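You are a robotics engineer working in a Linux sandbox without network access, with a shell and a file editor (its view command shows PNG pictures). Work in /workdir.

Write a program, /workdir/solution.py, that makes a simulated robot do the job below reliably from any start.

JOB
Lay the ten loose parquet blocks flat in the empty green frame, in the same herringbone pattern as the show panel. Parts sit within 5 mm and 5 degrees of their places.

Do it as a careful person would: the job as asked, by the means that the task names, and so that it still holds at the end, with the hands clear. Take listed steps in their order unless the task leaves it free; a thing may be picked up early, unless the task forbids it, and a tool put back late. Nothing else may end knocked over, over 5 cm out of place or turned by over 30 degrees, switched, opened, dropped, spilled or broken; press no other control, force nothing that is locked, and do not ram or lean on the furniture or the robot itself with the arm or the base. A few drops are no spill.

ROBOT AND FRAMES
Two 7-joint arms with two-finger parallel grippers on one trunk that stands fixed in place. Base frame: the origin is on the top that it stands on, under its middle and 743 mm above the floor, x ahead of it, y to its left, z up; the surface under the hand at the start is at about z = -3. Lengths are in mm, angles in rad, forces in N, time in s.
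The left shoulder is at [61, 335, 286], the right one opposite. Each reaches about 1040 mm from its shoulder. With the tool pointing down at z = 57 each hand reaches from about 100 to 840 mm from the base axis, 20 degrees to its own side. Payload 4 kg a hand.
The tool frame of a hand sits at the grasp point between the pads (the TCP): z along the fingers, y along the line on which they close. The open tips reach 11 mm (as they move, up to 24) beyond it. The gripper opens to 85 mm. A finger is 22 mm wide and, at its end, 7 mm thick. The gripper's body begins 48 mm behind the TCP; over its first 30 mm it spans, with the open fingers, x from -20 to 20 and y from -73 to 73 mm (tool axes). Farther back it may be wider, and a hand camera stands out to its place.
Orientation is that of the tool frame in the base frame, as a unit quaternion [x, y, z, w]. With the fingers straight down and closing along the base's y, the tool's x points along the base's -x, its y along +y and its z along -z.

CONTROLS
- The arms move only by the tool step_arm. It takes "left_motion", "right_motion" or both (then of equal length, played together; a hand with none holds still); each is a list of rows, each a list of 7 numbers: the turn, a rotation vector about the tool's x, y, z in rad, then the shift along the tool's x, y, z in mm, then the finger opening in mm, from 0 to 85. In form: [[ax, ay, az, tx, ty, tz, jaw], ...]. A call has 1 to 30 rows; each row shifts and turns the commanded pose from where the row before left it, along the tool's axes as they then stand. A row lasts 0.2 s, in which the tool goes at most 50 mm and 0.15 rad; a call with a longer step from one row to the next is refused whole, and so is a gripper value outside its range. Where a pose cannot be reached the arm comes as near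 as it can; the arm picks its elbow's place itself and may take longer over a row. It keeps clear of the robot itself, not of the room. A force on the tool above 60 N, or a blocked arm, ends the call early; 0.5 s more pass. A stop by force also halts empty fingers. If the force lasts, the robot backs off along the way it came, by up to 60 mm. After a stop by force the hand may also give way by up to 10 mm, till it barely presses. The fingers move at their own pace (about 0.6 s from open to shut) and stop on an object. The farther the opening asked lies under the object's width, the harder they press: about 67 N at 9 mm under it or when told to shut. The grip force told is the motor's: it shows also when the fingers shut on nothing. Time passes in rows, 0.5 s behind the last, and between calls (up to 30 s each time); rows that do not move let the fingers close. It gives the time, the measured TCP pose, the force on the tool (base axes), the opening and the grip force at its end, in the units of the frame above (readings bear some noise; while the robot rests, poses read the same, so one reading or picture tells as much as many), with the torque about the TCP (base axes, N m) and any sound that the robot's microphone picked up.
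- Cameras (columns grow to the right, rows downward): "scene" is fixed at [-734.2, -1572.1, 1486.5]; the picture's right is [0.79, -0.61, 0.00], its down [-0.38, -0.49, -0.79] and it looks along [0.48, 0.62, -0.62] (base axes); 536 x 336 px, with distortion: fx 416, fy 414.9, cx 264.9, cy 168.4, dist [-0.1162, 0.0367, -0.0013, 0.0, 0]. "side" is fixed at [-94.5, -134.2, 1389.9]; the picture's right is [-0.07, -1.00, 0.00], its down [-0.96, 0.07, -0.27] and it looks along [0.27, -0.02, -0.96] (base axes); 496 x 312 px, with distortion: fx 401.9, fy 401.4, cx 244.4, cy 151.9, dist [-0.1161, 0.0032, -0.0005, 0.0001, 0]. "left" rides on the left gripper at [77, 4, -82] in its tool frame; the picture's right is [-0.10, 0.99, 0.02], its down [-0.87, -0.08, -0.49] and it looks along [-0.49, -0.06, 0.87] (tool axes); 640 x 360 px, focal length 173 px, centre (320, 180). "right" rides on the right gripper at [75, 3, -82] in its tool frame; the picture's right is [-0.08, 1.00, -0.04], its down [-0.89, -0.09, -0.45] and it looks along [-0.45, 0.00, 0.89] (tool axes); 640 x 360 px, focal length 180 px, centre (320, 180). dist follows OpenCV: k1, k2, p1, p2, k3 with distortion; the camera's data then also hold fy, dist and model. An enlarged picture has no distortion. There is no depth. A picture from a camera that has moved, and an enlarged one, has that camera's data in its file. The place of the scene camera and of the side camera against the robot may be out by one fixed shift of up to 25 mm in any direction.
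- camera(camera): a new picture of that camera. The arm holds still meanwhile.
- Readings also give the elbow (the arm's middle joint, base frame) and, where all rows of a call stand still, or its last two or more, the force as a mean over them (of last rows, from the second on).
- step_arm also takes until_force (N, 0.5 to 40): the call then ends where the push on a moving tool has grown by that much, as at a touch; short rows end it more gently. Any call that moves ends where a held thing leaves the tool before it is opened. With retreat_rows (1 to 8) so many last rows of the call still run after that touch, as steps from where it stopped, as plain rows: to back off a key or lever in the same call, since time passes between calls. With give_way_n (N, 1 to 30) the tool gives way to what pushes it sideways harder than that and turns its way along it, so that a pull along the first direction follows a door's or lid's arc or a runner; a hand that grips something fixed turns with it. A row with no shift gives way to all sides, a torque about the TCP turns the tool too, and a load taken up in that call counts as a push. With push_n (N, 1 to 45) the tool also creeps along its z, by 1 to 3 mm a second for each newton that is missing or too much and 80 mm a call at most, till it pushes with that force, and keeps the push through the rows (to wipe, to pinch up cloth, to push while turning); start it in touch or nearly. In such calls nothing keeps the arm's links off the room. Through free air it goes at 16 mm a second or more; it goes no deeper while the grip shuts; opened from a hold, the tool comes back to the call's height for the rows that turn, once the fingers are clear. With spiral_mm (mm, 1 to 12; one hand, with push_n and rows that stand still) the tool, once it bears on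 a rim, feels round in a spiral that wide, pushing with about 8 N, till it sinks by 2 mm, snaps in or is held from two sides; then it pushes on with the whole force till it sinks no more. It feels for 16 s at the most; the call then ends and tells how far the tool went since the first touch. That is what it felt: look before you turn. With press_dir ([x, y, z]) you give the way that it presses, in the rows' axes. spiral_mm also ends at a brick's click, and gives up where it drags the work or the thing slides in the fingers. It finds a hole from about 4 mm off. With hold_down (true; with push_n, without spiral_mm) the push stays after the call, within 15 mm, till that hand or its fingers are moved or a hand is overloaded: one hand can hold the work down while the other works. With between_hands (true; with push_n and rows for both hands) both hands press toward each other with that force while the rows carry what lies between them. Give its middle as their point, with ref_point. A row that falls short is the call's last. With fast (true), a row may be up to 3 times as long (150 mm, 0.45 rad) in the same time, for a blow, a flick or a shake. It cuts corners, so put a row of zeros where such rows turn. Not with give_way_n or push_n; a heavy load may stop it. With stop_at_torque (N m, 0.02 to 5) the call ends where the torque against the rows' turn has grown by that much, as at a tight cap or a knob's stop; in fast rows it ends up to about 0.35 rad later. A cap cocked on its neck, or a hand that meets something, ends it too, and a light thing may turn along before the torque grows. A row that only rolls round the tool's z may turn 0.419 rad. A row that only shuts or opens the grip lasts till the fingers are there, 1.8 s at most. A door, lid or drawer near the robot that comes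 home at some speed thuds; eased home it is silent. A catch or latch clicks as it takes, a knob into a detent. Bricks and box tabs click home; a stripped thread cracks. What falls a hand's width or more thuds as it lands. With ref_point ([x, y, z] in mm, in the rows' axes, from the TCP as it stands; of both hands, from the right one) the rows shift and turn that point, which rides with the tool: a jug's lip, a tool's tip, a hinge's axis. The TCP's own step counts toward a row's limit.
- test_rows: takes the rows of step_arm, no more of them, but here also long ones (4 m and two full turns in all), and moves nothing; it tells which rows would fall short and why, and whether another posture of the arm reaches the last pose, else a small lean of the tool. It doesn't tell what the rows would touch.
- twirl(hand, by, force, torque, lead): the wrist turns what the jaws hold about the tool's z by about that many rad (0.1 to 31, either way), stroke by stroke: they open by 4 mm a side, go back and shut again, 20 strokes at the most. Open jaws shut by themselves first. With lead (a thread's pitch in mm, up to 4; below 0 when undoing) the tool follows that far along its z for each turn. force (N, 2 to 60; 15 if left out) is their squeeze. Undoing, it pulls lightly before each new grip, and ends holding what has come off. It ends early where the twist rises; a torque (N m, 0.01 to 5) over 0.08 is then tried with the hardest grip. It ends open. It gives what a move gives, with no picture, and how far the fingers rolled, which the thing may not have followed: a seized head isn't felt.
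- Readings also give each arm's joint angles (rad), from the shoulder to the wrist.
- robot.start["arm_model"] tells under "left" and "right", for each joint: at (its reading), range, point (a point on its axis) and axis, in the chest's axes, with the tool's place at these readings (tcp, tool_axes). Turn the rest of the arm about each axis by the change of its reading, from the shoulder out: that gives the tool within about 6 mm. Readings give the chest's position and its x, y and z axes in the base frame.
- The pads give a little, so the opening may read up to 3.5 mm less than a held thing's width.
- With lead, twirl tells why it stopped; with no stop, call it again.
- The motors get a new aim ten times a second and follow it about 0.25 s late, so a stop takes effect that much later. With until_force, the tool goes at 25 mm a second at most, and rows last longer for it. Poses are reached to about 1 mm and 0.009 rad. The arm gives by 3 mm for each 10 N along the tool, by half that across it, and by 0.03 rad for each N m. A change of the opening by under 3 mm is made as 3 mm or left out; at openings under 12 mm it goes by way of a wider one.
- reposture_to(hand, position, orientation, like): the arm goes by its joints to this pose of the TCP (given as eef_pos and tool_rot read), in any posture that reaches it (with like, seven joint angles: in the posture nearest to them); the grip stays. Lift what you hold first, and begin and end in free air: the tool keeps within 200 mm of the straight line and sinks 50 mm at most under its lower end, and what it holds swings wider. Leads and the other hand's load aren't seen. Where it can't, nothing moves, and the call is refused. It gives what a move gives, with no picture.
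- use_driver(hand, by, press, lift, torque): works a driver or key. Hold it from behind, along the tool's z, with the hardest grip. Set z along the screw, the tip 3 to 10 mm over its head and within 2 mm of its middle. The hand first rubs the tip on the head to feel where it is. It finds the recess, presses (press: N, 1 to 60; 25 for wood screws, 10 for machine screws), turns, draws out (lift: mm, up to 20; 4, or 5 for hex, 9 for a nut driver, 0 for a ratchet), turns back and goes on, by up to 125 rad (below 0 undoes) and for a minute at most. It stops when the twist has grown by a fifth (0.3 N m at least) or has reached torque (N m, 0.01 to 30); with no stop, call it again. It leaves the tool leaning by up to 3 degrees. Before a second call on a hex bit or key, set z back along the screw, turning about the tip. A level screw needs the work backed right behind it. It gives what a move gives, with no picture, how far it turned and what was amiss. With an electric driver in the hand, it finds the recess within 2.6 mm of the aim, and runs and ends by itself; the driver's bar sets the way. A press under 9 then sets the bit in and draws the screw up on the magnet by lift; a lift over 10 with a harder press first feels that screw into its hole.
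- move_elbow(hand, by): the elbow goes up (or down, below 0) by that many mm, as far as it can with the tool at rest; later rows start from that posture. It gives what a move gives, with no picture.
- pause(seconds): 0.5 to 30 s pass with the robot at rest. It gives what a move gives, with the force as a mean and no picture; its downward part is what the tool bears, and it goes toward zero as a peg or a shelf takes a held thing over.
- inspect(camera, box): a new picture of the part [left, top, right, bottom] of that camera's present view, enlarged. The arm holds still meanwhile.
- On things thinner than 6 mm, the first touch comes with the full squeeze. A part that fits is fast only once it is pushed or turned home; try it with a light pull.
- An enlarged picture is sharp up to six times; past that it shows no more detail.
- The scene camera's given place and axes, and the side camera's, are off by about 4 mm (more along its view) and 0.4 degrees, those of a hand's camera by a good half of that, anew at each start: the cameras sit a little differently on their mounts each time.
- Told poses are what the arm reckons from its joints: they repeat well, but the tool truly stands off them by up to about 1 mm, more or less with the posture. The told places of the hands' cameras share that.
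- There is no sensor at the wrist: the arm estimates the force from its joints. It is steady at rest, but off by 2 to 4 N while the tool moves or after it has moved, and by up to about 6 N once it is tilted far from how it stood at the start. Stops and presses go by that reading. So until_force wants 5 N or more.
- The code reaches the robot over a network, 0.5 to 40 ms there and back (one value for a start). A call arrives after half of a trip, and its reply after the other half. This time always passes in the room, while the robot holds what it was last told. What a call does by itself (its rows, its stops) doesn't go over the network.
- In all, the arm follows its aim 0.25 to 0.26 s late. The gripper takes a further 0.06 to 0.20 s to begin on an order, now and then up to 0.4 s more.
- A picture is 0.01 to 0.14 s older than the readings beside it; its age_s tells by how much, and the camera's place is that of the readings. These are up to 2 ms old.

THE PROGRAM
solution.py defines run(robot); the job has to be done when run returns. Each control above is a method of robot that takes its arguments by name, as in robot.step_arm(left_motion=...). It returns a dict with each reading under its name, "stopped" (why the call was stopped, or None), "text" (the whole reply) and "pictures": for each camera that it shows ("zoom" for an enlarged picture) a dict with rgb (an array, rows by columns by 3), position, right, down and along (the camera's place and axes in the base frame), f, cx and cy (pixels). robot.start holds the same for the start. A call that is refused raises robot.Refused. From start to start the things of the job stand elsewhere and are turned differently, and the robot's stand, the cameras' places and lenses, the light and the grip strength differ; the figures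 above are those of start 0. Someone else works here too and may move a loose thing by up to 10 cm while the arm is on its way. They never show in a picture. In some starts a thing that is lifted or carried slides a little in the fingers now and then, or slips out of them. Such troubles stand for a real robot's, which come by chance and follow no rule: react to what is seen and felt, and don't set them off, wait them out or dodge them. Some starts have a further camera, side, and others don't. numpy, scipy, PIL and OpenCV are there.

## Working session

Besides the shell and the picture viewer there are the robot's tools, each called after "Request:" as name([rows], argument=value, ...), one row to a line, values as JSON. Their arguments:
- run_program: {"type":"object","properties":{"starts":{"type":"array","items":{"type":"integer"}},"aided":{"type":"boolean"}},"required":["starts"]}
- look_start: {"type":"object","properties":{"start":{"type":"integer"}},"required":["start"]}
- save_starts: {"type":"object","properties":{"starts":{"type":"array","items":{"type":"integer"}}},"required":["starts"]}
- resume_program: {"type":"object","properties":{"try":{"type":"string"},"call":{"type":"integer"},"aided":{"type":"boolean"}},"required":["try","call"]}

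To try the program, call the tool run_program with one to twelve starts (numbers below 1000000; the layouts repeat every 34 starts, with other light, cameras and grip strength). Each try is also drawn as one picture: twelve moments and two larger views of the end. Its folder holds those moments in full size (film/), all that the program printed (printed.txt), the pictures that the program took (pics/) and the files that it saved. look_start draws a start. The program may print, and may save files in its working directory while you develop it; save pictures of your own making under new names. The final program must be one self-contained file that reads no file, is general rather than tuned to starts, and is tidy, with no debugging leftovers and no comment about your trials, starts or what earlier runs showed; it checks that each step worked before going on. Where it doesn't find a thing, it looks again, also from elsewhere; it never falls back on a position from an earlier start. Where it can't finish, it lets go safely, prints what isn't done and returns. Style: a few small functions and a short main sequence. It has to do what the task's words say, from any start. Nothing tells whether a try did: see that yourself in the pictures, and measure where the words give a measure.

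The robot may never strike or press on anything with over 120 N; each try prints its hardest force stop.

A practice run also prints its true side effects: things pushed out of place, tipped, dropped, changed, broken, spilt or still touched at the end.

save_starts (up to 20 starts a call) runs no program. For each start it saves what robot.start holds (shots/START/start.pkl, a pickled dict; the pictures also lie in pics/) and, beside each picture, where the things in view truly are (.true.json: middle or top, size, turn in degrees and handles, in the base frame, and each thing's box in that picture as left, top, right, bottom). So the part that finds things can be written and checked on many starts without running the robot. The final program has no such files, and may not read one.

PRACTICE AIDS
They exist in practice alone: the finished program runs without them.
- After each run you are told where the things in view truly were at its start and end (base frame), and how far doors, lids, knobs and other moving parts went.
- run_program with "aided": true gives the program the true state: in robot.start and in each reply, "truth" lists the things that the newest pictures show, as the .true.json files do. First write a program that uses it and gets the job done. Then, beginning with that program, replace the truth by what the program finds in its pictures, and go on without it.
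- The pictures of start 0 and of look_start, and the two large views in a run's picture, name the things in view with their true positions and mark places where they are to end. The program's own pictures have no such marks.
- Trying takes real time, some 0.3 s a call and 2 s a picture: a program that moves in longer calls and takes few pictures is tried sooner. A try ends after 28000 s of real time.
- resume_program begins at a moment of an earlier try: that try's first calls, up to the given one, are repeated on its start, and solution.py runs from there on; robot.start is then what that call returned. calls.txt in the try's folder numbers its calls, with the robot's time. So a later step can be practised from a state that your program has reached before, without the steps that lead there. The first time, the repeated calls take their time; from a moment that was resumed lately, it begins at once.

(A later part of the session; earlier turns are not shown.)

```bash
cd /workdir && cat src/a_head.py src/c_arm.py src/e_plan.py
```

```text
"""Lay the loose parquet blocks in the green frame, in the pattern of the show panel.

Lengths are in mm, angles in rad, poses are 4 x 4 matrices in the base frame.
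"""
from collections import Counter
from contextlib import suppress
from dataclasses import dataclass, replace
from functools import partial
from itertools import product

import cv2
import numpy as np
from numpy.linalg import inv, norm
from scipy import ndimage
from scipy.optimize import least_squares
from scipy.sparse.csgraph import dijkstra
from scipy.spatial.transform import Rotation

# Proportions of the parquet set; its scale is measured.
PITCH, JOINT, THICKNESS = 48.0, 0.8, 22.0
COLUMNS, ROWS = 6, 4
RIM_OUTER, RIM_INNER = np.array([162.2, 114.2]), np.array([144.2, 96.2])
FLOOR_HEIGHT, RIM_HEIGHT = 12.0, 26.0
PANEL_TILT, PANEL_FACE, PANEL_FOOT = 1.085, (0.0, -42.5, 134.0), (180.0, 105.0)

GREEN, WARM, BRIGHT = (-1, 2, -1), (1, 0, -1), (0.4, 0.4, 0.4)
RANDOM = np.random.default_rng(0)


class Setback(Exception):
    """A step did not work out."""


class Refusal(Setback):
    """The robot would not begin a move."""


# ---------------------------------------------------------------- geometry

def pose(position=(0, 0, 0), rotvec=(0, 0, 0)):
    """Pose from a position and a rotation vector; both may be stacks."""
    position, rotvec = np.broadcast_arrays(np.array(position, float), np.array(rotvec, float))
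    stack = position.shape[:-1]
    result = np.tile(np.eye(4), stack + (1, 1))
    result[..., :3, :3] = Rotation.from_rotvec(rotvec.reshape(-1, 3).copy()).as_matrix().reshape(stack + (3, 3))
    result[..., :3, 3] = position
    return result


def level(x=0.0, y=0.0, z=0.0, yaw=0.0):
    """Pose that is turned about z only."""
    x, y, z, yaw = np.broadcast_arrays(x, y, z, yaw)
    return pose(np.stack([x, y, z], -1), np.stack([0 * yaw, 0 * yaw, yaw], -1))


def nudge(values):
    """Pose from six numbers: a shift and a rotation vector."""
    return pose(values[..., :3], values[..., 3:6])


def moved(poses, points):
    return points @ np.swapaxes(poses[..., :3, :3], -1, -2) + poses[..., None, :3, 3]


def rotvec_of(poses):
    return Rotation.from_matrix(poses[..., :3, :3]).as_rotvec()


def yaw_of(placed):
    return np.arctan2(placed[1, 0], placed[0, 0])


def lattice(*axes):
    return np.array(list(product(*axes)), float)


def outline(half, z, count):
    """Points round a level rectangle, so many a side, and the outward direction at each."""
    steps = (np.arange(count) + 0.5) / count * 2 - 1
    unit = np.vstack([lattice(steps, (-1, 1), [0]), lattice((-1, 1), steps, [0])])
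    return unit * (half[0], half[1], 0) + (0, 0, z), np.trunc(unit)


@dataclass(eq=False)
class Box:
    pose: np.ndarray
    half: np.ndarray
    tint, bevel = GREEN, 0.0

    @property
    def centre(self):
        return self.pose[:3, 3]

    def carried_by(self, base):
        return replace(self, pose=base @ self.pose)

    def points(self, count=2):
        return moved(self.pose, lattice(*[np.linspace(-1, 1, count)] * 3) * self.half)

    def bounds(self):
        return self.points().min(0), self.points().max(0)

    def distance(self, points):
        """Signed distance of the points from the surface."""
        beyond = np.abs((points - self.centre) @ self.pose[:3, :3]) - self.half
        return norm(np.maximum(beyond, 0), axis=-1) + np.minimum(beyond.max(-1), 0)


class Rod:
    """A cylinder with round ends."""

    def __init__(self, start, end, radius):
        self.start, self.span, self.radius = np.array(start, float), np.subtract(end, start), radius

    def points(self, count=2):
        around = lattice(*[(-1, -0.4, 0.4, 1)] * 3)
        around *= self.radius / norm(around, axis=1, keepdims=True)
        return np.vstack([self.start + share * self.span + around for share in np.linspace(0, 1, count)])

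    def distance(self, points):
        share = np.clip((points - self.start) @ self.span / (self.span @ self.span), 0, 1)
        return norm(points - self.start - share[..., None] * self.span, axis=-1) - self.radius


@dataclass(eq=False)
class Block(Box):
    """A block, or its place in the pattern. Its x runs along the grain."""
    cells: int
    oak: bool
    tint, bevel = WARM, 1.0

    @property
    def kind(self):
        return self.cells, bool(self.oak)

    @property
    def on_edge(self):
        return self.half[2] > self.half[1]


def block_half(cells, scale):
    return np.array([cells * PITCH - JOINT, PITCH - JOINT, THICKNESS]) * scale / 2


# ---------------------------------------------------------------- the arms

DOWN = np.diag([-1.0, 1.0, -1.0, 1.0])
TIP_RADIUS = 3.5


def tip_reach(opening):
    """How far the fingertips stand beyond the TCP."""
    return np.interp(opening, (0, 25, 47, 60, 72, 85), (24, 23.5, 21.3, 18.8, 15.6, 11))


def finger_points(opening, side):
    """Corners of one finger with its linkage, in the tool frame."""
    gap, tip = opening / 2, tip_reach(opening)
    parts = (lattice((-12, 12), (gap - 0.5, gap + 9), (tip + 1, tip - 38)),
             lattice((-15, 15), (gap, gap + 20), [tip - 40]),
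             lattice((-20, 20), (5, 73), [-52]))
    return [np.vstack(pair) * [1, side, 1] for pair in zip(parts, parts[1:])]


def fingertips(opening):
    """The middles of the four rounded corners at the fingers' ends, in the tool frame."""
    side = opening / 2 + TIP_RADIUS
    return lattice((-7.5, 7.5), (-side, side), [tip_reach(opening) - TIP_RADIUS])


def tip_height(tools, opening):
    """Height of the fingers' lowest point."""
    return moved(tools, fingertips(opening))[..., 2].min(-1) - TIP_RADIUS


class Arm:
    """One arm: its kinematics, its shape and its commands."""

    def __init__(self, robot, name):
        self.robot, self.name, self.reading = robot, name, robot.start
        model = robot.start["arm_model"][name]
        chest = np.array(robot.start["chest position"])
        self.limits = np.array(model["range"]).T + [[0.05], [-0.05]]
        self.limits[0, 3] = 0.25
        self.pivots, self.axes = chest + model["point"], np.array(model["axis"])
        self.tool = pose(chest + model["tcp"], Rotation.from_matrix(np.transpose(model["tool_axes"])).as_rotvec())
        self.tool, self.pivots, self.axes = self.forward(-np.array(model["at"]))
        self.shoulder = self.pivots[1]
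        self.aim, self.jaw, self.mount_error, self.held = self.pose, min(self.opening, 85.0), np.eye(4), None
        self.camera = inv(self.pose) @ camera_pose(robot.start["pictures"][name])

    @property
    def pose(self):
        turn = Rotation.from_quat(self.reading[self.name + "_tool_rot"])
        return pose(self.reading[self.name + "_eef_pos"], turn.as_rotvec())

    @property
    def joints(self):
        return np.array(self.reading[self.name + "_joint angles"])

    @property
    def opening(self):
        return self.reading[self.name + "_opening"]

    def forward(self, joints):
        """Tool pose, joint pivots and joint axes for one posture or a stack of them."""
        chain, pivots, axes = pose(np.zeros(joints.shape[:-1] + (3,))), [], []
        for k, (pivot, axis) in enumerate(zip(self.pivots, self.axes)):
            pivots.append(chain[..., :3, :3] @ pivot + chain[..., :3, 3])
            axes.append(chain[..., :3, :3] @ axis)
            chain = chain @ pose(pivot, joints[..., k, None] * axis) @ pose(-pivot)
        return chain @ self.tool, np.stack(pivots, -2), np.stack(axes, -2)

    def postures(self, tools, swing):
        """Elbow-up postures for these tool poses with the third joint at swing, and which of them exist."""
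        wrists = (tools @ inv(self.tool) @ np.append(self.pivots[5], 1))[:, :3]
        heading = np.arctan2(*(wrists - self.shoulder).T[1::-1])
        joints = np.zeros((len(tools), 7))
        joints[:, 0], joints[:, 1], joints[:, 2], joints[:, 3] = heading * np.sign(self.axes[0, 2]), 0.6, swing, 1.6
        free = [0, 1, 3]
        for _ in range(9):
            _, pivots, axes = self.forward(joints)
            slopes = np.cross(axes[:, free], pivots[:, 5:6] - pivots[:, free])
            step = np.linalg.solve(slopes @ slopes.transpose(0, 2, 1) + 50 * np.eye(3),
                                   slopes @ (wrists - pivots[:, 5])[..., None])[..., 0]
            joints[:, free] += step / np.maximum(1, 2 * np.abs(step).max(1, keepdims=True))
        straight, pivots, _ = self.forward(joints)
        turn = self.tool @ inv(straight) @ tools @ inv(self.tool)
        twist = np.arctan(turn[:, 1, 2] / (turn[:, 0, 2] + 1e-12))
        turn = level(yaw=-twist) @ turn
        joints[:, 4] = twist * np.sign(self.axes[4, 2])
        joints[:, 5] = np.arctan2(turn[:, 0, 2], turn[:, 2, 2])
        joints[:, 6] = np.arctan2(turn[:, 1, 0], turn[:, 1, 1]) * np.sign(self.axes[6, 2])
        within = ((joints > self.limits[0]) & (joints < self.limits[1])).all(1)
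        return joints, within & (norm(wrists - pivots[:, 5], axis=1) < 1)

    def hand_balls(self, opening):
        """The hand as balls (x, y, z, radius) in the tool frame."""
        gap, tip = opening / 2, tip_reach(opening)
        one_side = np.vstack([lattice((-7.5, 0, 7.5), [gap + 3.5], (tip - 3.5, tip - 13, tip - 23), [4.5]),
                              [(0, gap + 10, tip - 44, 20), (0, gap / 2 + 36, -44, 25), (0, 42, -70, 30),
                               (52, 28, -158, 32)]])
        camera = (self.camera @ (0, 0, -12, 1))[:3]
        middle = [(*camera, 29), (0, 0, -75, 30), (0, 0, -112, 46), (0, 0, -165, 52), (0, 0, -215, 54),
                  (0, 0, -265, 58)]
        return np.vstack([one_side, one_side * (1, -1, 1, 1), middle])

    def balls(self, joints, opening, held):
        """Centres and radii of balls that fill the arm, the hand and what it holds, for a stack of postures."""
        tools, pivots, _ = self.forward(joints)
        hand = self.hand_balls(opening)
        if held:
            rims = np.vstack([outline(held.half, z, 8)[0] for z in (-held.half[2], held.half[2])])
            hand = np.vstack([hand, np.c_[moved(held.pose, rims), np.zeros(len(rims))]])
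        links = [pivots[:, 3] + share * (pivots[:, end] - pivots[:, 3])
                 for end, shares in ((1, (0.2, 0.4, 0.6)), (5, (0, 0.2, 0.4, 0.6, 0.8, 1))) for share in shares]
        centres = np.concatenate([moved(tools, hand[:, :3]), np.stack(links, 1)], 1)
        return centres, np.r_[hand[:, 3], np.full(len(links), 60)]

    def rods(self):
        """Upper arm, forearm and hand as they stand now."""
        tool, pivots, _ = self.forward(self.joints)
        return [Rod(pivots[1], pivots[3], 56), Rod(pivots[3], pivots[5], 56), Rod(pivots[5], tool[:3, 3], 85)]

    def base(self):
        """The column that the arm stands on, and its foot plate."""
        x, y = self.pivots[0, :2]
        return [Rod((x, y, 0), (x, y, self.shoulder[2]), 50), Box(level(x, y, 0), np.array([50, 50, 6]))]

    def rows(self, target, stride=35.0, twist=0.14):
        """Rows of step_arm that take the tool straight to this pose."""
        change = inv(self.aim) @ target
        turn, shift = rotvec_of(change), change[:3, 3]
        count = min(int(max(norm(shift) / stride, norm(turn) / twist)) + 1, 30)
        rows = [np.r_[turn / count, shift @ pose(rotvec=turn * k / count)[:3, :3] / count, self.jaw]
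                for k in range(count)]
        return {self.name + "_motion": np.round(rows, 6).tolist()}

    def command(self, control, target, **arguments):
        """Run one control and tell whether it ran to its end."""
        try:
            self.reading = control(**arguments)
        except self.robot.Refused as refusal:
            raise Refusal(f"the {self.name} arm refused: {refusal}") from refusal
        arrived = not self.reading["stopped"]
        self.aim = target if arrived else self.pose
        if self.held and self.opening < self.jaw + 9:
            self.held = None
            raise Setback(f"a block slipped out of the {self.name} hand")
        return arrived

    def can_reach(self, target):
        return "every row is in reach" in self.robot.test_rows(**self.rows(target))["text"]

    def move(self, target, **pace):
        if not self.command(self.robot.step_arm, target, **self.rows(target, **pace)):
            raise Setback(f"the {self.name} arm was stopped: {self.reading['stopped']}")

    def feel(self, target, force=6.0, stride=1.5):
        """Move slowly toward the target and tell whether something was touched on the way."""
        way = (target - self.aim)[:3, 3]
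        if self.command(self.robot.step_arm, target, **self.rows(target, stride), until_force=force):
            return False
        self.aim = pose(way * ((self.pose - target)[:3, 3] @ way) / (way @ way)) @ target
        return True

    def wipe(self, target, force):
        """Move slowly toward the target while pressing down on what the fingertips touch."""
        self.command(self.robot.step_arm, target, **self.rows(target, 2), push_n=force,
                     press_dir=(-self.aim[2, :3]).tolist())
        self.aim = self.pose

    def rise(self, height):
        self.move(level(z=height) @ self.aim)

    def set_jaw(self, opening):
        self.jaw = float(opening)
        self.move(self.aim)

    def take_posture(self, joints):
        tool = self.forward(joints)[0]
        if not self.command(self.robot.reposture_to, tool, hand=self.name, position=tool[:3, 3].tolist(),
                            orientation=Rotation.from_matrix(tool[:3, :3]).as_quat().tolist(), like=joints.tolist()):
            raise Setback(f"the {self.name} arm was stopped: {self.reading['stopped']}")

    def lift_camera(self, height):
        """Correct the camera's seat, so that what it sees now comes out higher by this much."""
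        camera = self.pose @ self.camera
        self.mount_error = inv(camera) @ level(z=height) @ camera @ self.mount_error

    def look(self):
        return View(self.robot.camera(camera=self.name)["pictures"][self.name], self)

    def look_closer(self, view, box):
        """An enlarged view of a box that the present view shows."""
        size = np.array(view.clear.shape[::-1])
        pixels = np.clip(view.project(box.points()), 0, size)
        extent = size * np.clip(((np.ptp(pixels, axis=0) + 24) / size).max(), 1 / 6, 1)
        corner = np.clip((pixels.min(0) + pixels.max(0) - extent) / 2, 0, size - extent)
        reply = self.robot.inspect(camera=self.name, box=np.r_[corner, corner + extent].round().tolist())
        return View(reply["pictures"]["zoom"], self)


# ---------------------------------------------------------------- planning

HOVER, FINGER_PLAY, GRIP_HEIGHT, NARROW = 58.0, 15.0, 13.5, 24.0
WANTED_ROOM, NEEDED_ROOM = np.array([12.0, 25.0, 15.0]), np.array([1.5, 10.0, -200.0])
ROOM_COSTS, RELAY_COST = np.array([0.3, 0.2, 0.04]), 8.0
PARKED = (0.2, -0.05, 0.0, 0.9, 0.0, 1.9)
HALF_TURNS = level(yaw=(0, np.pi))


def waypoints(arm, start, goal):
    """Postures that a route may pass: the direct way at several heights, and upright ones all about."""
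    direct = np.linspace(start, goal, 5)
    lifted = (level(z=(0, 40, 120, 220, 330))[:, None] @ arm.forward(direct)[0]).reshape(-1, 4, 4)
    above, exist = arm.postures(lifted, np.tile(direct[:, 2], 5))
    headings, radii = RANDOM.uniform(-2.4, 2.4, 120), RANDOM.uniform(250, 700, 120)
    spots = level(*arm.shoulder[:2], RANDOM.choice((110, 110, 250, 400), 120), headings) @ level(radii) @ DOWN
    about = arm.postures(spots, 0.0)[0]
    about[:, 6] = np.clip(RANDOM.choice(direct[:, 6], 120) + RANDOM.normal(0, 0.5, 120), *arm.limits[:, 6])
    return np.vstack([above[exist], about[((about >= arm.limits[0]) & (about <= arm.limits[1])).all(1)]])


def route(site, arm, goal, wanted):
    """Postures that lead to the goal with this much room to everything; none if no way is found."""
    ends = np.array([arm.joints, goal])
    room_at_ends = site.clearances(arm, ends, arm.opening, arm.held)

    def clear(joints):
        away = np.abs(joints[:, None] - ends).max(2, keepdims=True)
        asked = np.minimum(wanted, (room_at_ends + away * (50, 30, 0)).min(1)) - (1, 1, 10)
        return (site.clearances(arm, joints, arm.opening, arm.held) >= asked).all(1)

    nodes = waypoints(arm, *ends)
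    nodes = np.vstack([ends, nodes[clear(nodes)]])
    spans = np.abs(nodes[:, None] - nodes).max(2)
    costs = spans + 0.4 + bool(arm.held) * arm.forward(nodes)[0][:, 2, 3] / 100
    checked = set()
    for _ in range(150):
        path, onward = [0], dijkstra(costs, indices=1, return_predecessors=True)[1]
        while path[-1] not in (1, -9999):
            path.append(onward[path[-1]])
        if path[-1] != 1:
            break
        for a, b in set(zip(path, path[1:])) - checked:
            if not all(clear(np.linspace(nodes[a], nodes[b], int(spans[a, b] / step) + 3)).all()
                       for step in (0.2, 0.025)):
                costs[a, b] = costs[b, a] = np.inf
                break
            checked.add((a, b))
        else:
            return list(nodes[path])
    return []


def travel(site, arm, goal):
    """Take the arm to this posture, with the other one parked."""
    for other in site.arms:
        if other is not arm and other.pose[2, 3] < 550:
            follow_route(site, other, np.r_[PARKED, np.clip(other.joints[6], -2.1, 2.1)])
    follow_route(site, arm, goal)


def follow_route(site, arm, goal):
    path = route(site, arm, goal, WANTED_ROOM) or route(site, arm, goal, (WANTED_ROOM + NEEDED_ROOM) / 2)
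    if not path:
        raise Setback(f"no clear way was found for the {arm.name} arm")
    for start, end in zip(path, path[1:]):
        for joints in np.linspace(start, end, int(np.abs(end - start)[:6].max() / 1.1) + 2)[1:]:
            try:
                arm.take_posture(joints)
            except Refusal:
                arm.take_posture((arm.joints + joints) / 2)
                arm.take_posture(joints)


def rate(site, arm, tools, opening, held=None, hover=HOVER):
    """How awkward it is to come down to each tool pose (infinite if it can't be done), and the posture above it."""
    best, hovers = np.full(len(tools), np.inf), np.zeros((len(tools), 7))
    for swing in (0.0, -0.5, 0.5):
        (low, low_exists), (high, high_exists) = (arm.postures(level(z=z) @ tools, swing) for z in (0, hover))
        open_ = np.flatnonzero(low_exists & high_exists & (np.abs(high - low).max(1) < 0.7) & (best > 3))
        if not len(open_):
            continue
        way = np.linspace(low[open_], high[open_], 3)
        room = np.min([site.clearances(arm, joints, opening, held) for joints in way], 0)
        slack = np.minimum(way - arm.limits[0], arm.limits[1] - way).min(0)
        cost = np.maximum(WANTED_ROOM - room, 0) @ ROOM_COSTS + 5 * np.maximum(0.2 - slack, 0).sum(1) + abs(swing)
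        better = (room >= NEEDED_ROOM).all(1) & (cost < best[open_])
        best[open_[better]], hovers[open_[better]] = cost[better], high[open_[better]]
    for failed_arm, failed in site.failures:
        there = norm((tools - failed)[:, :3, 3], axis=1) < 45
        alike = (failed_arm is arm) & (norm(rotvec_of(inv(failed) @ tools), axis=1) < 0.15)
        best += there * (1.5 + 6 * alike)
    return best, hovers


def viewpoints(site, spot):
    """An arm and its postures for looking at a spot of the table from all sides."""
    yaw, x, y = lattice(np.arange(12) * np.pi / 6, *[(0, -0.35, 0.35)] * 2).T
    tools = level(*spot, site.table) @ pose(rotvec=np.c_[x, y, 0 * x]) @ level(z=105, yaw=yaw) @ DOWN
    options = []
    for arm in site.arms:
        costs, hovers = rate(site, arm, tools, arm.opening)
        costs = (costs + 3 * np.hypot(x, y)).reshape(4, -1)
        postures = hovers.reshape(4, -1, 7)[range(4), costs.argmin(1)][costs.min(1) < 7]
        options.append((np.minimum(costs.min(1), 12).sum(), arm, postures[np.argsort(postures[:, 6])]))
    return min(options, key=lambda option: option[0])[1:]


def grips_on(site, block):
    """Tool poses in a block's own frame from which the fingers take it by its upper part, and their costs."""
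    turns = np.arange(0, 6, np.pi / 2 if block.cells == 1 else np.pi)
    shifts = np.unique(np.array([-12, 0, 12]) * (block.cells - 1))
    turn, lean, tilt, shift = lattice(turns, np.linspace(-0.72, 0.72, 9), np.linspace(-0.2, 0.2, 5), shifts).T
    turned = level(yaw=turn) @ pose(rotvec=np.outer(tilt, (1, 0, 0))) @ pose(rotvec=np.outer(lean, (0, 1, 0))) @ DOWN
    tips = moved(turned, fingertips(site.width)).reshape(-1, 2, 2, 3).mean(2)
    weights = np.exp(-tips[..., 2:] / 5)
    x, y, _ = ((tips * weights).sum(1) / weights.sum(1)).T
    height = GRIP_HEIGHT * site.scale - np.abs(tilt) * site.width - block.half[2]
    grips = level(shift - x, -y, height - tip_height(turned, site.width)) @ turned
    return grips, 3 * np.abs(lean) + 4 * lean ** 2 + 25 * np.abs(tilt) + np.abs(shift) / 15


def laying_costs(site, arm, slot, grips):
    """For each grip and either way round: how awkward it is to lay a block in the slot, and the posture above it."""
    heights = tip_height(grips, site.width) + slot.half[2]
    tools = site.frame @ slot.pose @ HALF_TURNS @ (level(z=2 * slot.half[2] - heights + 6) @ grips)[:, None]
    costs, hovers = rate(site, arm, tools.reshape(-1, 4, 4), site.width, hover=HOVER - THICKNESS)
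    unfit = (heights < 10.5 * site.scale) | (np.abs(grips[:, 2, 1]) > 0.05)
    return np.where(unfit[:, None], np.inf, costs.reshape(-1, 2)), hovers.reshape(-1, 2, 7)


def choose_pick(site, blocks, slot):
    """The easiest arm, block, grip and posture above it for filling this slot, or None."""
    grips, grip_costs = grips_on(site, slot)
    best, choice = np.inf, None
    for arm in site.arms:
        onward = np.minimum(laying_costs(site, arm, slot, grips)[0].min(1), RELAY_COST)
        for block in blocks:
            costs, hovers = rate(site, arm, block.pose @ grips, site.width + FINGER_PLAY)
            costs += grip_costs + onward + 0.1 * np.abs(hovers - arm.joints).max(1)
            if costs.min() < best and not block.on_edge:
                best, choice = costs.min(), (arm, block, grips[costs.argmin()], hovers[costs.argmin()])
    return choice


def freeing_shifts(site, block, slot):
    """Level shifts that tip a block off its edge, or take it home or to where it can be gripped, the best first."""
    degrees = (90, 270) if block.on_edge else range(0, 360, 30 if site.on_table(block) else 90)
    turn, length = lattice(np.radians(degrees), (28, 55)).T
    shifts = (level(yaw=turn) @ level(length))[:, :3, 3] @ block.pose[:3, :3].T
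    shifts[:, 2] = np.maximum(shifts[:, 2], 0)
    things = [thing for thing in site.low_things() + site.tall_things(None) if thing is not block]
    ways = block.points(7) + np.multiply.outer((0, 0.3, 0.6, 1), shifts)[:, :, None]
    room = np.min([thing.distance(ways) for thing in things] + [site.plan.lookup(site.from_edge, ways)], 0)
    overlap = np.maximum(-room - 2, 0).sum(2)
    grips, grip_costs = grips_on(site, slot)
    tools = (pose(shifts)[:, None] @ block.pose @ grips[np.argsort(grip_costs)[:20]]).reshape(-1, 4, 4)
    costs = np.min([rate(site, arm, tools, site.width + FINGER_PLAY)[0].reshape(-1, 20) for arm in site.arms], (0, 2))
    shifts = shifts[np.argsort(np.minimum(costs, 20) + overlap.max(0) + RANDOM.uniform(0, length / 28))]
    nearly_home = site.misfit(block) < 25 and not block.on_edge and site.shoves % 3 == 0
    return [site.homeward(block)] * int(nearly_home) + list(shifts * (1, 1, 0))


def choose_stroke(site, block, shifts):
    """The arm, the tool pose level with the block's top, the shift and the posture above it for shoving a block."""
    turn, lean = lattice(np.arange(12) * np.pi / 6, (0, -0.3, 0.3, -0.6, 0.6)).T
    hands = level(yaw=turn) @ pose(rotvec=np.outer(lean, (0, 1, 0))) @ level(z=tip_reach(NARROW)) @ DOWN
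    for shift in shifts:
        run_up = block.on_edge * 38 * shift / norm(shift)
        tools = pose((block.pose @ level(z=block.half[2]))[:3, 3] - run_up) @ hands
        options = []
        for arm in site.arms:
            (costs, hovers), (end_costs, _) = (rate(site, arm, pose(way + (0, 0, 16)) @ tools, NARROW)
                                               for way in (0 * shift, shift + run_up))
            costs += end_costs + 4 * np.abs(lean)
            options.append((costs.min(), arm, tools[costs.argmin()], shift + run_up, hovers[costs.argmin()]))
        cost, *choice = min(options, key=lambda option: option[0])
        if np.isfinite(cost):
            return choice
    raise Setback("a block is out of reach")


def free_spots(site, block):
    """Poses on the table where this block can lie with room all round."""
    x, y, yaw = lattice(range(100, 700, 30), range(-600, 601, 30), np.arange(12) * np.pi / 6).T
    spots = level(x, y, site.table + block.half[2], yaw)
    points = moved(spots, lattice(np.linspace(-1, 1, 7), (-1, 0, 1), [-1]) * block.half)
    things = site.low_things() + site.panel + POST
    room = np.min([site.plan.lookup(site.free, points)] + [thing.distance(points) for thing in things], (0, 2))
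    return RANDOM.permutation(spots[room > 25])[:500]


def choose_spot(site, arm, slot):
    """A free spot for the held block from where it is easy to take to the slot, and the posture above it."""
    spots = free_spots(site, slot)
    costs, hovers = rate(site, arm, level(z=12) @ spots @ inv(arm.held.pose), site.width + FINGER_PLAY, arm.held)
    spots, hovers, costs = (values[np.isfinite(costs)] for values in (spots, hovers, costs))
    if not len(spots):
        raise Setback("there is no free spot within reach")
    grips, grip_costs = grips_on(site, slot)
    onward = np.full(len(spots), 30.0)
    for taker in site.arms:
        laying = laying_costs(site, taker, slot, grips)[0].min(1) + grip_costs
        for k in np.argsort(laying)[:2]:
            onward = np.minimum(onward, laying[k] + rate(site, taker, spots @ grips[k], site.width + FINGER_PLAY)[0])
    best = np.argmin(costs + onward + 0.3 * np.abs(hovers - arm.joints).max(1))
    return spots[best], hovers[best]
```

```bash
cd /workdir && cat src/f_work.py src/z_dev.py
```

```text
# ---------------------------------------------------------------- the work

LOOKOUT, HEADINGS = (0.02, 0.0, 1.54, 0.0, 1.58), (0.53, 0.35, 0.95, 0.75)


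def look_around(site, attempt):
    """Views all round from above the table. Yields each one while the hand still stands there."""
    for arm in sorted(site.arms, key=lambda arm: arm.pose[2, 3]):
        roll = np.copysign(2.1, arm.joints[6])
        travel(site, arm, np.r_[HEADINGS[attempt % len(HEADINGS)], LOOKOUT, roll])
        arm.set_jaw(85)
        yield site.study(arm)
        for _ in range(2):
            arm.move(arm.aim @ level(yaw=-roll * np.sign(arm.axes[6, 2])), twist=0.4)
            yield site.study(arm)


def look_at(site, spot):
    """Close views of a spot."""
    arm, postures = viewpoints(site, spot)
    for joints in postures:
        travel(site, arm, joints)
        yield site.study(arm)


def without_panel(site, views):
    for view, box in product(views, site.panel):
        view.cover(box.points(9))
    return views


def get_bearings(site, attempt):
    """Find the frame and the panel. The first time, also calibrate the cameras and read the pattern."""
    views, closer = [], []
    for view in look_around(site, attempt):
        views.append(view)
        if not site.slots:
            site.frame, site.scale = find_frame(views)
            closer.append(view.arm.look_closer(view, site.frame_box()))
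    if site.slots:
        site.find_frame_again(views)
        site.panel = panel_boxes(*find_panel(views, site.frame))
    else:
        for pictures in (views, closer):
            site.frame, site.scale = calibrate(pictures, site.arms, site.frame, site.scale)
        site.read_panel(views)
    return views


def find_blocks(site, views):
    """Map the table. Look closely where something went wrong, and wherever a missing block may be."""
    earlier, site.loose, visited = site.loose, [], []
    site.map_table(without_panel(site, views), earlier)
    for _ in range(8):
        spots = site.doubts[::-1]
        if site.missing() and not site.strays:
            ranks = np.argsort(-site.unexplained, axis=None)[:(site.unexplained > 0.4).sum()]
            spots += list(site.plan.points.reshape(-1, 3)[ranks, :2])
        spot = next((spot for spot in spots if all(norm(spot - other) > 80 for other in visited)), None)
        print("DEV loose", len(site.loose), "laid", len(site.laid), dict(site.missing()), spot)
        if spot is None or (visited and not site.missing()):
            break
        visited.append(spot)
        close = without_panel(site, list(look_at(site, spot)))
        views += close
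        if len(close) > 1:
            site.search_spot(close, spot)
        site.map_table(views, [])


def feel_height(site):
    """Touch the frame's floor, to tie the heights that the cameras see to the fingertips."""
    x, y, yaw = lattice((-70, 0, 70), (-30, 0, 30), np.arange(4) * np.pi / 2).T
    floor = FLOOR_HEIGHT * site.scale
    tools = site.frame @ level(x, y, floor + tip_reach(site.width) + 14, yaw) @ DOWN
    rated = [(arm, *rate(site, arm, tools, site.width)) for arm in site.arms]
    arm, costs, hovers = min(rated, key=lambda option: option[1].min() + option[0].pose[2, 3] / 1000)
    best = np.argmin(costs + np.hypot(x, y) / 100)
    if np.isinf(costs[best]):
        raise Setback("the frame is out of reach")
    travel(site, arm, hovers[best])
    arm.set_jaw(site.width)
    arm.move(tools[best])
    if not arm.feel(level(z=-26) @ tools[best], force=7):
        raise Setback("the floor of the frame was not felt")
    error = level(z=tip_height(arm.pose, site.width) - site.table - floor)
    print("DEV height error", error[2, 3])
    site.frame = error @ site.frame
    site.loose, site.panel = ([box.carried_by(error) for box in boxes] for boxes in (site.loose, site.panel))
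    for each in site.arms:
        each.lift_camera(error[2, 3])
    site.height_felt = True
    arm.rise(HOVER)


def measure_held(arm, view):
    """Find how the block sits between the pads, also if it has slid. Tells whether it was made out."""
    block = arm.held.carried_by(arm.pose)
    about = level(*block.centre, np.arctan2(-arm.pose[0, 1], arm.pose[1, 1]))
    rest, fits = inv(about) @ block.pose, []
    for slide in np.outer((0, -4), np.eye(6)[2]):
        x, agreement = fit_edges([view], block, lambda x, _: about @ nudge(slide + x) @ rest,
                                 (1, 0.7, 2, 0.006, 0.04, 0.006), (4, 2, 1))
        fits.append((agreement - norm((slide + x) * (0.02, 0, 0.01, 0, 0.6, 0)), slide + x))
    merit, slide = max(fits, key=lambda fit: fit[0])
    print("DEV held", slide[:3], slide[3:] * 57.3, round(merit, 2))
    if merit > 0.45:
        arm.held.pose = inv(arm.pose) @ about @ nudge(slide) @ rest
    view.cover(arm.held.carried_by(arm.pose).points())
    return merit > 0.45


def between_pads(block):
    """The block, given in the tool frame, as the closing pads centre it and square it up."""
    axis = max((sign * block.pose[:3, k] for sign in (-1, 1) for k in range(2)), key=lambda axis: axis[1])
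    turn = block.pose[:3, 2] * (block.pose[:3, 2] @ np.cross(axis, (0, 1, 0)))
    return block.carried_by(pose(block.centre * (1, 0, 1), turn) @ pose(-block.centre))


def sight(site, arm, block):
    """Measure the block anew from just above it."""
    view, flat = arm.look(), site.on_table(block)
    seen, agreement = fit_box([view], block, LYING_FLAT if flat else np.divide(ANY_WAY, 4), (7, 4, 2, 1))
    print("DEV pick", arm.name, block.kind, block.centre, (inv(block.pose) @ seen)[:3, 3], round(agreement, 2), arm.pose[2, :2])
    if agreement < (0.7 if flat else 0.55):
        raise Setback("a block is not where it was")
    block.pose = site.flat_on_table(seen) if flat else seen
    arm.lift_camera(0.6 * (block.pose - seen)[2, 3])
    return view


def pick(site, arm, block, grip, hover):
    site.failures.append((arm, block.pose @ grip))
    arm.set_jaw(site.width + FINGER_PLAY)
    travel(site, arm, hover)
    site.loose.remove(block)
    view = sight(site, arm, block)
    tool, above = block.pose @ level(z=(0, 22)) @ grip
    if block.cells == 1 and grain_runs_across(arm.look_closer(view, block), block):
        block.pose = block.pose @ level(yaw=np.pi / 2)
    if not arm.can_reach(tool):
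        raise Setback("a block is out of reach")
    for target in (above, tool):
        if arm.feel(target, force=10, stride=5):
            raise Setback("the fingers met something beside a block")
        _, agreement = fit_box([arm.look()], block, LYING_FLAT, (3, 2))
        print("DEV  still", round(agreement, 2))
        if agreement < 0.55:
            raise Setback("a block is not where it was")
    arm.set_jaw(site.width - 15)
    if abs(arm.opening - site.width + 1) > 4:
        raise Setback("the fingers missed a block")
    site.failures.pop()
    arm.held = between_pads(block.carried_by(inv(arm.pose)))
    arm.rise(HOVER)
    measure_held(arm, arm.look())


def shove(site, block, shifts):
    """Draw a block along with the fingertips on its top, or tip it over with them beside its upper edge.

    The first of the shifts that is within reach is made. Returns the arm, which is still at the block.
    """
    arm, tool, shift, hover = choose_stroke(site, block, shifts)
    print("DEV shove", arm.name, tool[:3, 3], shift)
    site.failures.append((arm, tool))
    arm.set_jaw(NARROW)
    travel(site, arm, hover)
    site.loose.remove(block)
    if arm.feel(level(z=18) @ tool, force=10, stride=5):
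        raise Setback("the fingers met something above a block")
    if arm.feel(level(z=-10) @ tool, force=7):
        arm.wipe(pose(shift) @ arm.aim, force=10)
    else:
        arm.feel(pose(shift) @ arm.aim, force=15, stride=3)
    print("DEV  shoved", arm.pose[:3, 3], arm.reading[arm.name + "_force"], arm.reading["stopped"])
    return arm


def work_loose(site, block, slot):
    """Move a block that the fingers can't get round, and have it looked for anew."""
    shifts = freeing_shifts(site, block, slot)
    site.shoves += 1
    arm = shove(site, block, shifts)
    arm.rise(HOVER)
    site.doubts.append(arm.pose[:2, 3])
    site.surveyed = False


def let_go(arm):
    arm.held = None
    arm.set_jaw(min(arm.opening + 9, 85))


def set_aside(site, arm, slot):
    """Put the held block down on the table, to take it anew."""
    spot, hover = choose_spot(site, arm, slot)
    print("DEV aside", spot[:2, 3])
    site.failures.append((arm, spot @ inv(arm.held.pose)))
    travel(site, arm, hover)
    measure_held(arm, arm.look())
    tool = spot @ inv(arm.held.pose)
    arm.move(level(z=30) @ tool)
    if arm.feel(level(z=10) @ tool, force=10, stride=5) or not arm.feel(level(z=-7) @ tool):
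        raise Setback("the table was not felt where a block was to be put down")
    site.failures.pop()
    site.loose.append(replace(arm.held, pose=spot))
    let_go(arm)
    arm.rise(HOVER)


def ease_in(site, arm, slot, seated):
    """Lower the held block a little off its slot, and slide it up against its neighbours.

    Where it is the last of a line, it is slid while still above the rim, and then sunk in the middle of the gap.
    """
    def shift_to(offset, height):
        arm.feel(pose(site.frame[:3, :3] @ (*offset, height)) @ seated, force=10)
        reached = (arm.pose - seated)[:3, 3] @ site.frame[:3, :3]
        print("DEV  shift", np.array([*offset, height]), reached, bool(arm.reading["stopped"]), arm.reading[arm.name + "_force"])
        if (reached - (*np.maximum(offset, 0), height) > (4.5, 4.5, 3)).any():
            arm.move(pose(site.frame[:3, :3] @ (2, 2, 2)) @ arm.pose)
            raise Setback("something is in the way of a block")
        return reached[:2]

    tips = moved(seated, fingertips(site.width))
    ledge = max(thing.bounds()[1][2] for thing in site.low_things() if thing.distance(tips).min() < 25)
    release = max(ledge + 1.8 - tip_height(seated, site.width), 2.5)
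    play = RIM_INNER * site.scale - slot.bounds()[1][:2]
    last = play < PITCH / 2
    entry = max(release, last.any() * ((RIM_HEIGHT - FLOOR_HEIGHT) * site.scale + 3))
    offset = shift_to([min(10 + 5 * len(site.failures), 20)] * 2, entry)
    arm.aim = arm.pose
    if last.any():
        offset = shift_to(np.where(last, -2.0, 3.0), entry) + last * play / 2
        shift_to(offset, entry)
        shift_to(offset, release)
    if not last.all():
        contact = shift_to(np.where(last, offset, -0.7), release)
        shift_to(np.where(last, offset, contact + 0.3), release)


def press_home(site, arm, slot):
    """Press on the block in the slot with the fingertips. If it lies at the right height, it counts as laid."""
    top = slot.carried_by(site.frame).bounds()[1][2]
    arm.rise(top + 16 - tip_height(arm.aim, arm.jaw))
    arm.set_jaw(NARROW)
    arm.feel(level(z=top - 6 - tip_height(arm.aim, arm.jaw)) @ arm.aim, force=8, stride=2.5)
    error = tip_height(arm.pose, arm.jaw) - top
    print("DEV  press", round(error, 1))
    arm.rise(HOVER / 2)
    if abs(error) > 3:
        raise Setback("a block does not lie flat in the frame")
    site.laid.append(slot)
    site.failures, site.doubts, site.shoves = [], [], 0


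def lay(site, arm, slot):
    """Lay the held block in the slot. Returns False if that can't be done with the present grip."""
    costs, hovers = (values[0] for values in laying_costs(site, arm, slot, inv(arm.held.pose)[None]))
    best = np.argmin(costs + 0.3 * np.abs(hovers - arm.joints).max(1))
    print("DEV lay", slot.centre, costs, "tips", (tip_height(inv(arm.held.pose), site.width) + slot.half[2]).round(1))
    if np.isinf(costs[best]):
        return False
    site.failures.append((arm, site.frame @ slot.pose @ HALF_TURNS[best] @ inv(arm.held.pose)))
    travel(site, arm, hovers[best])
    view = arm.look()
    measured = measure_held(arm, view)
    seated = site.track_frame([view]) @ slot.pose @ HALF_TURNS[best] @ inv(arm.held.pose)
    if not (measured and arm.can_reach(seated)):
        return False
    ease_in(site, arm, slot, seated)
    let_go(arm)
    press_home(site, arm, slot)
    return True


def handle_block(site):
    """Deal with a block that lies astray, or else take the next one a step toward its slot."""
    strays = site.strays
    blocks = sorted(strays, key=lambda block: block.centre[2])[-1:]
    slot = next(slot for slot in site.open_slots if not blocks or slot.kind == blocks[0].kind)
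    blocks = blocks or [block for block in site.loose if block.kind == slot.kind]
    if not blocks:
        raise Setback("no block of the kind that comes next is seen")
    choice = choose_pick(site, blocks, slot)
    if choice:
        pick(site, *choice)
        if strays or not lay(site, choice[0], slot):
            set_aside(site, choice[0], slot)
    elif site.misfit(blocks[0]) < 6:
        press_home(site, shove(site, blocks[0], [site.homeward(blocks[0])]), slot)
    else:
        work_loose(site, blocks[RANDOM.integers(len(blocks))], slot)


def lift_hands(site):
    """Raise the hands above the things on the table, without anything that they have caught by mistake."""
    height = site.table + 70 if site.slots else UNSEEN_HEIGHT + 50
    for arm in site.arms:
        if not arm.held and arm.jaw < arm.opening - 3:
            let_go(arm)
        if tip_height(arm.pose, arm.opening) < height:
            arm.rise(height - tip_height(arm.pose, arm.opening))


def survey(site, attempt):
    """Free the hands and see where everything is."""
    lift_hands(site)
    for arm in site.arms:
        if arm.held:
            set_aside(site, arm, next(slot for slot in site.open_slots if slot.kind == arm.held.kind))
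    find_blocks(site, get_bearings(site, attempt))
    site.surveyed = True


def check_pattern(site, attempt):
    """See from above that the frame is full, with light and dark where the panel has them."""
    views = get_bearings(site, attempt)
    surface = site.frame @ level(z=(FLOOR_HEIGHT + THICKNESS) * site.scale)
    if read_pattern(views, surface, site.scale) != site.pattern:
        raise Setback("the pattern in the frame differs from the panel's")


def work(site):
    """Take step after step till the pattern is laid and checked. Returns False if that leads nowhere."""
    steps, setbacks = Counter(), Counter()
    while steps[len(site.laid)] < 24:
        steps[len(site.laid)] += 1
        attempt = setbacks[len(site.laid)]
        try:
            if not site.surveyed:
                survey(site, attempt)
            elif not site.height_felt:
                feel_height(site)
            elif site.open_slots:
                handle_block(site)
            else:
                check_pattern(site, attempt)
                return True
        except (Setback, ValueError, IndexError) as setback:  # Fits raise these on views that show too little.
            isinstance(setback, Setback) or print("DEV", __import__("traceback").format_exc())
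            print(f"Looking again: {setback}")
            setbacks[len(site.laid)] += 1
            site.surveyed = False
            site.doubts += [arm.pose[:2, 3] for arm in site.arms if site.height_felt and arm.pose[2, 3] < 350]
    return False


def withdraw(site):
    """Let what is still held down on whatever is below it, and take the hands away."""
    for arm in site.arms:
        with suppress(Setback):
            if arm.held:
                arm.feel(level(z=site.table - arm.pose[2, 3]) @ arm.aim, force=8)
                let_go(arm)
    with suppress(Setback):
        lift_hands(site)


def run(robot):
    site = Site(robot)
    if work(site):
        print("All ten blocks are laid as the panel shows.")
    else:
        withdraw(site)
        print(f"Not done: {len(site.laid)} of the ten blocks are laid, and the pattern is not confirmed.")


import pickle, copy, time as _time
DROP, DROP2 = 0.0, 0 and (0.15, 0.15, 0.15, 0.15, 0.15, 0.15, 0.15, 0.4, 0.8, 1)
class _Rec:
    def __init__(s, robot):
        s.r = robot; s.start = robot.start; s.Refused = robot.Refused; s.log = [('start', {}, robot.start)]
        s.rng = np.random.default_rng(int(robot.start['pictures']['left']['rgb'].sum())); s.dropped = set()
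    def drop(s, kw):
        site = _sites[0]; arm = site.arms[kw['hand'] == 'right']; n = len(site.laid)
        if not arm.held or n in s.dropped or s.rng.random() > DROP: return
        q = np.linspace(arm.joints, kw['like'], 21)[1:]; tools = arm.forward(q)[0]
        near = np.flatnonzero(site.frame_box().distance(tools[:, :3, 3] * (1, 1, 0) + (0, 0, 10)) < 45)
        if not len(near): return
        k = s.rng.choice(near); s.dropped.add(n); j = arm.jaw; tilt = s.rng.normal(0, .07, 2).clip(-.1, .1).tolist()
        s.r.reposture_to(hand=arm.name, position=tools[k, :3, 3].tolist(), orientation=Rotation.from_matrix(tools[k, :3, :3]).as_quat().tolist(), like=q[k].tolist())
        print('DEV drop', tools[k, :3, 3])
        return s.r.step_arm(**{arm.name + '_motion': [tilt + [0, 0, 0, -5, j], [0] * 6 + [75], [0] * 6 + [75], [0] * 6 + [j]]})
    def drop2(s, kw):
        site = _sites[0]; arm = site.arms['right_motion' in kw]; n = len(site.laid); rows = kw[arm.name + '_motion']
        if not (DROP2 and arm.held and 'until_force' in kw and len(rows) > 21 and rows[0][5] > 0.8) or n in s.dropped: return
        s.dropped.add(n)
        if s.rng.random() > DROP2[n]: return
        k = s.rng.integers(1, 20); j = arm.jaw; print('DEV drop2', n, k)
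        return s.r.step_arm(**{arm.name + '_motion': rows[:k] + [[0] * 6 + [75], [0] * 6 + [75], [0] * 6 + [j]]})
    def __getattr__(s, name):
        def call(**kw):
            try: out = name == 'reposture_to' and s.drop(kw) or name == 'step_arm' and s.drop2(kw) or getattr(s.r, name)(**kw)
            except s.r.Refused as e:
                s.log.append((name, kw, str(e))); raise
            if name == 'camera':
                S = _sites[0]; B = lambda bs: [tuple(vars(b).values()) for b in bs if b]
                out['state'] = copy.deepcopy(dict(frame=S.frame, scale=S.scale, mounts=[a.mount_error for a in S.arms], held=[B([a.held]) for a in S.arms],
                                    panel=B(S.panel), slots=B(S.slots), laid=len(S.laid), loose=B(S.loose)))
            s.log.append((name, kw, out)); return out
        return call
_run, _lines, _sites, _init = run, [], [], Site.__init__
Site.__init__ = lambda s, r: (_init(s, r), _sites.append(s))[0]
def run(robot):
    global print
    rec = _Rec(robot); real = print
    np.set_printoptions(precision=2, suppress=True, linewidth=200, legacy='1.25')
    def print(*a): _lines.append(f'[{len(rec.log)-1}] ' + ' '.join(str(x) for x in a))
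    try: _run(rec)
    except Exception:
        import traceback; print(traceback.format_exc()); real('CRASH')
    finally:
        print('cpu', round(_time.process_time()))
        for n, k, o in rec.log:
            if isinstance(o, dict):
                for p in o.get('pictures', {}).values(): p['rgb'] = cv2.imencode('.png', p['rgb'])[1]
        pickle.dump(rec.log, open('log.pkl', 'wb')); open('out.txt', 'w').write('\n'.join(_lines) + '\n')
```

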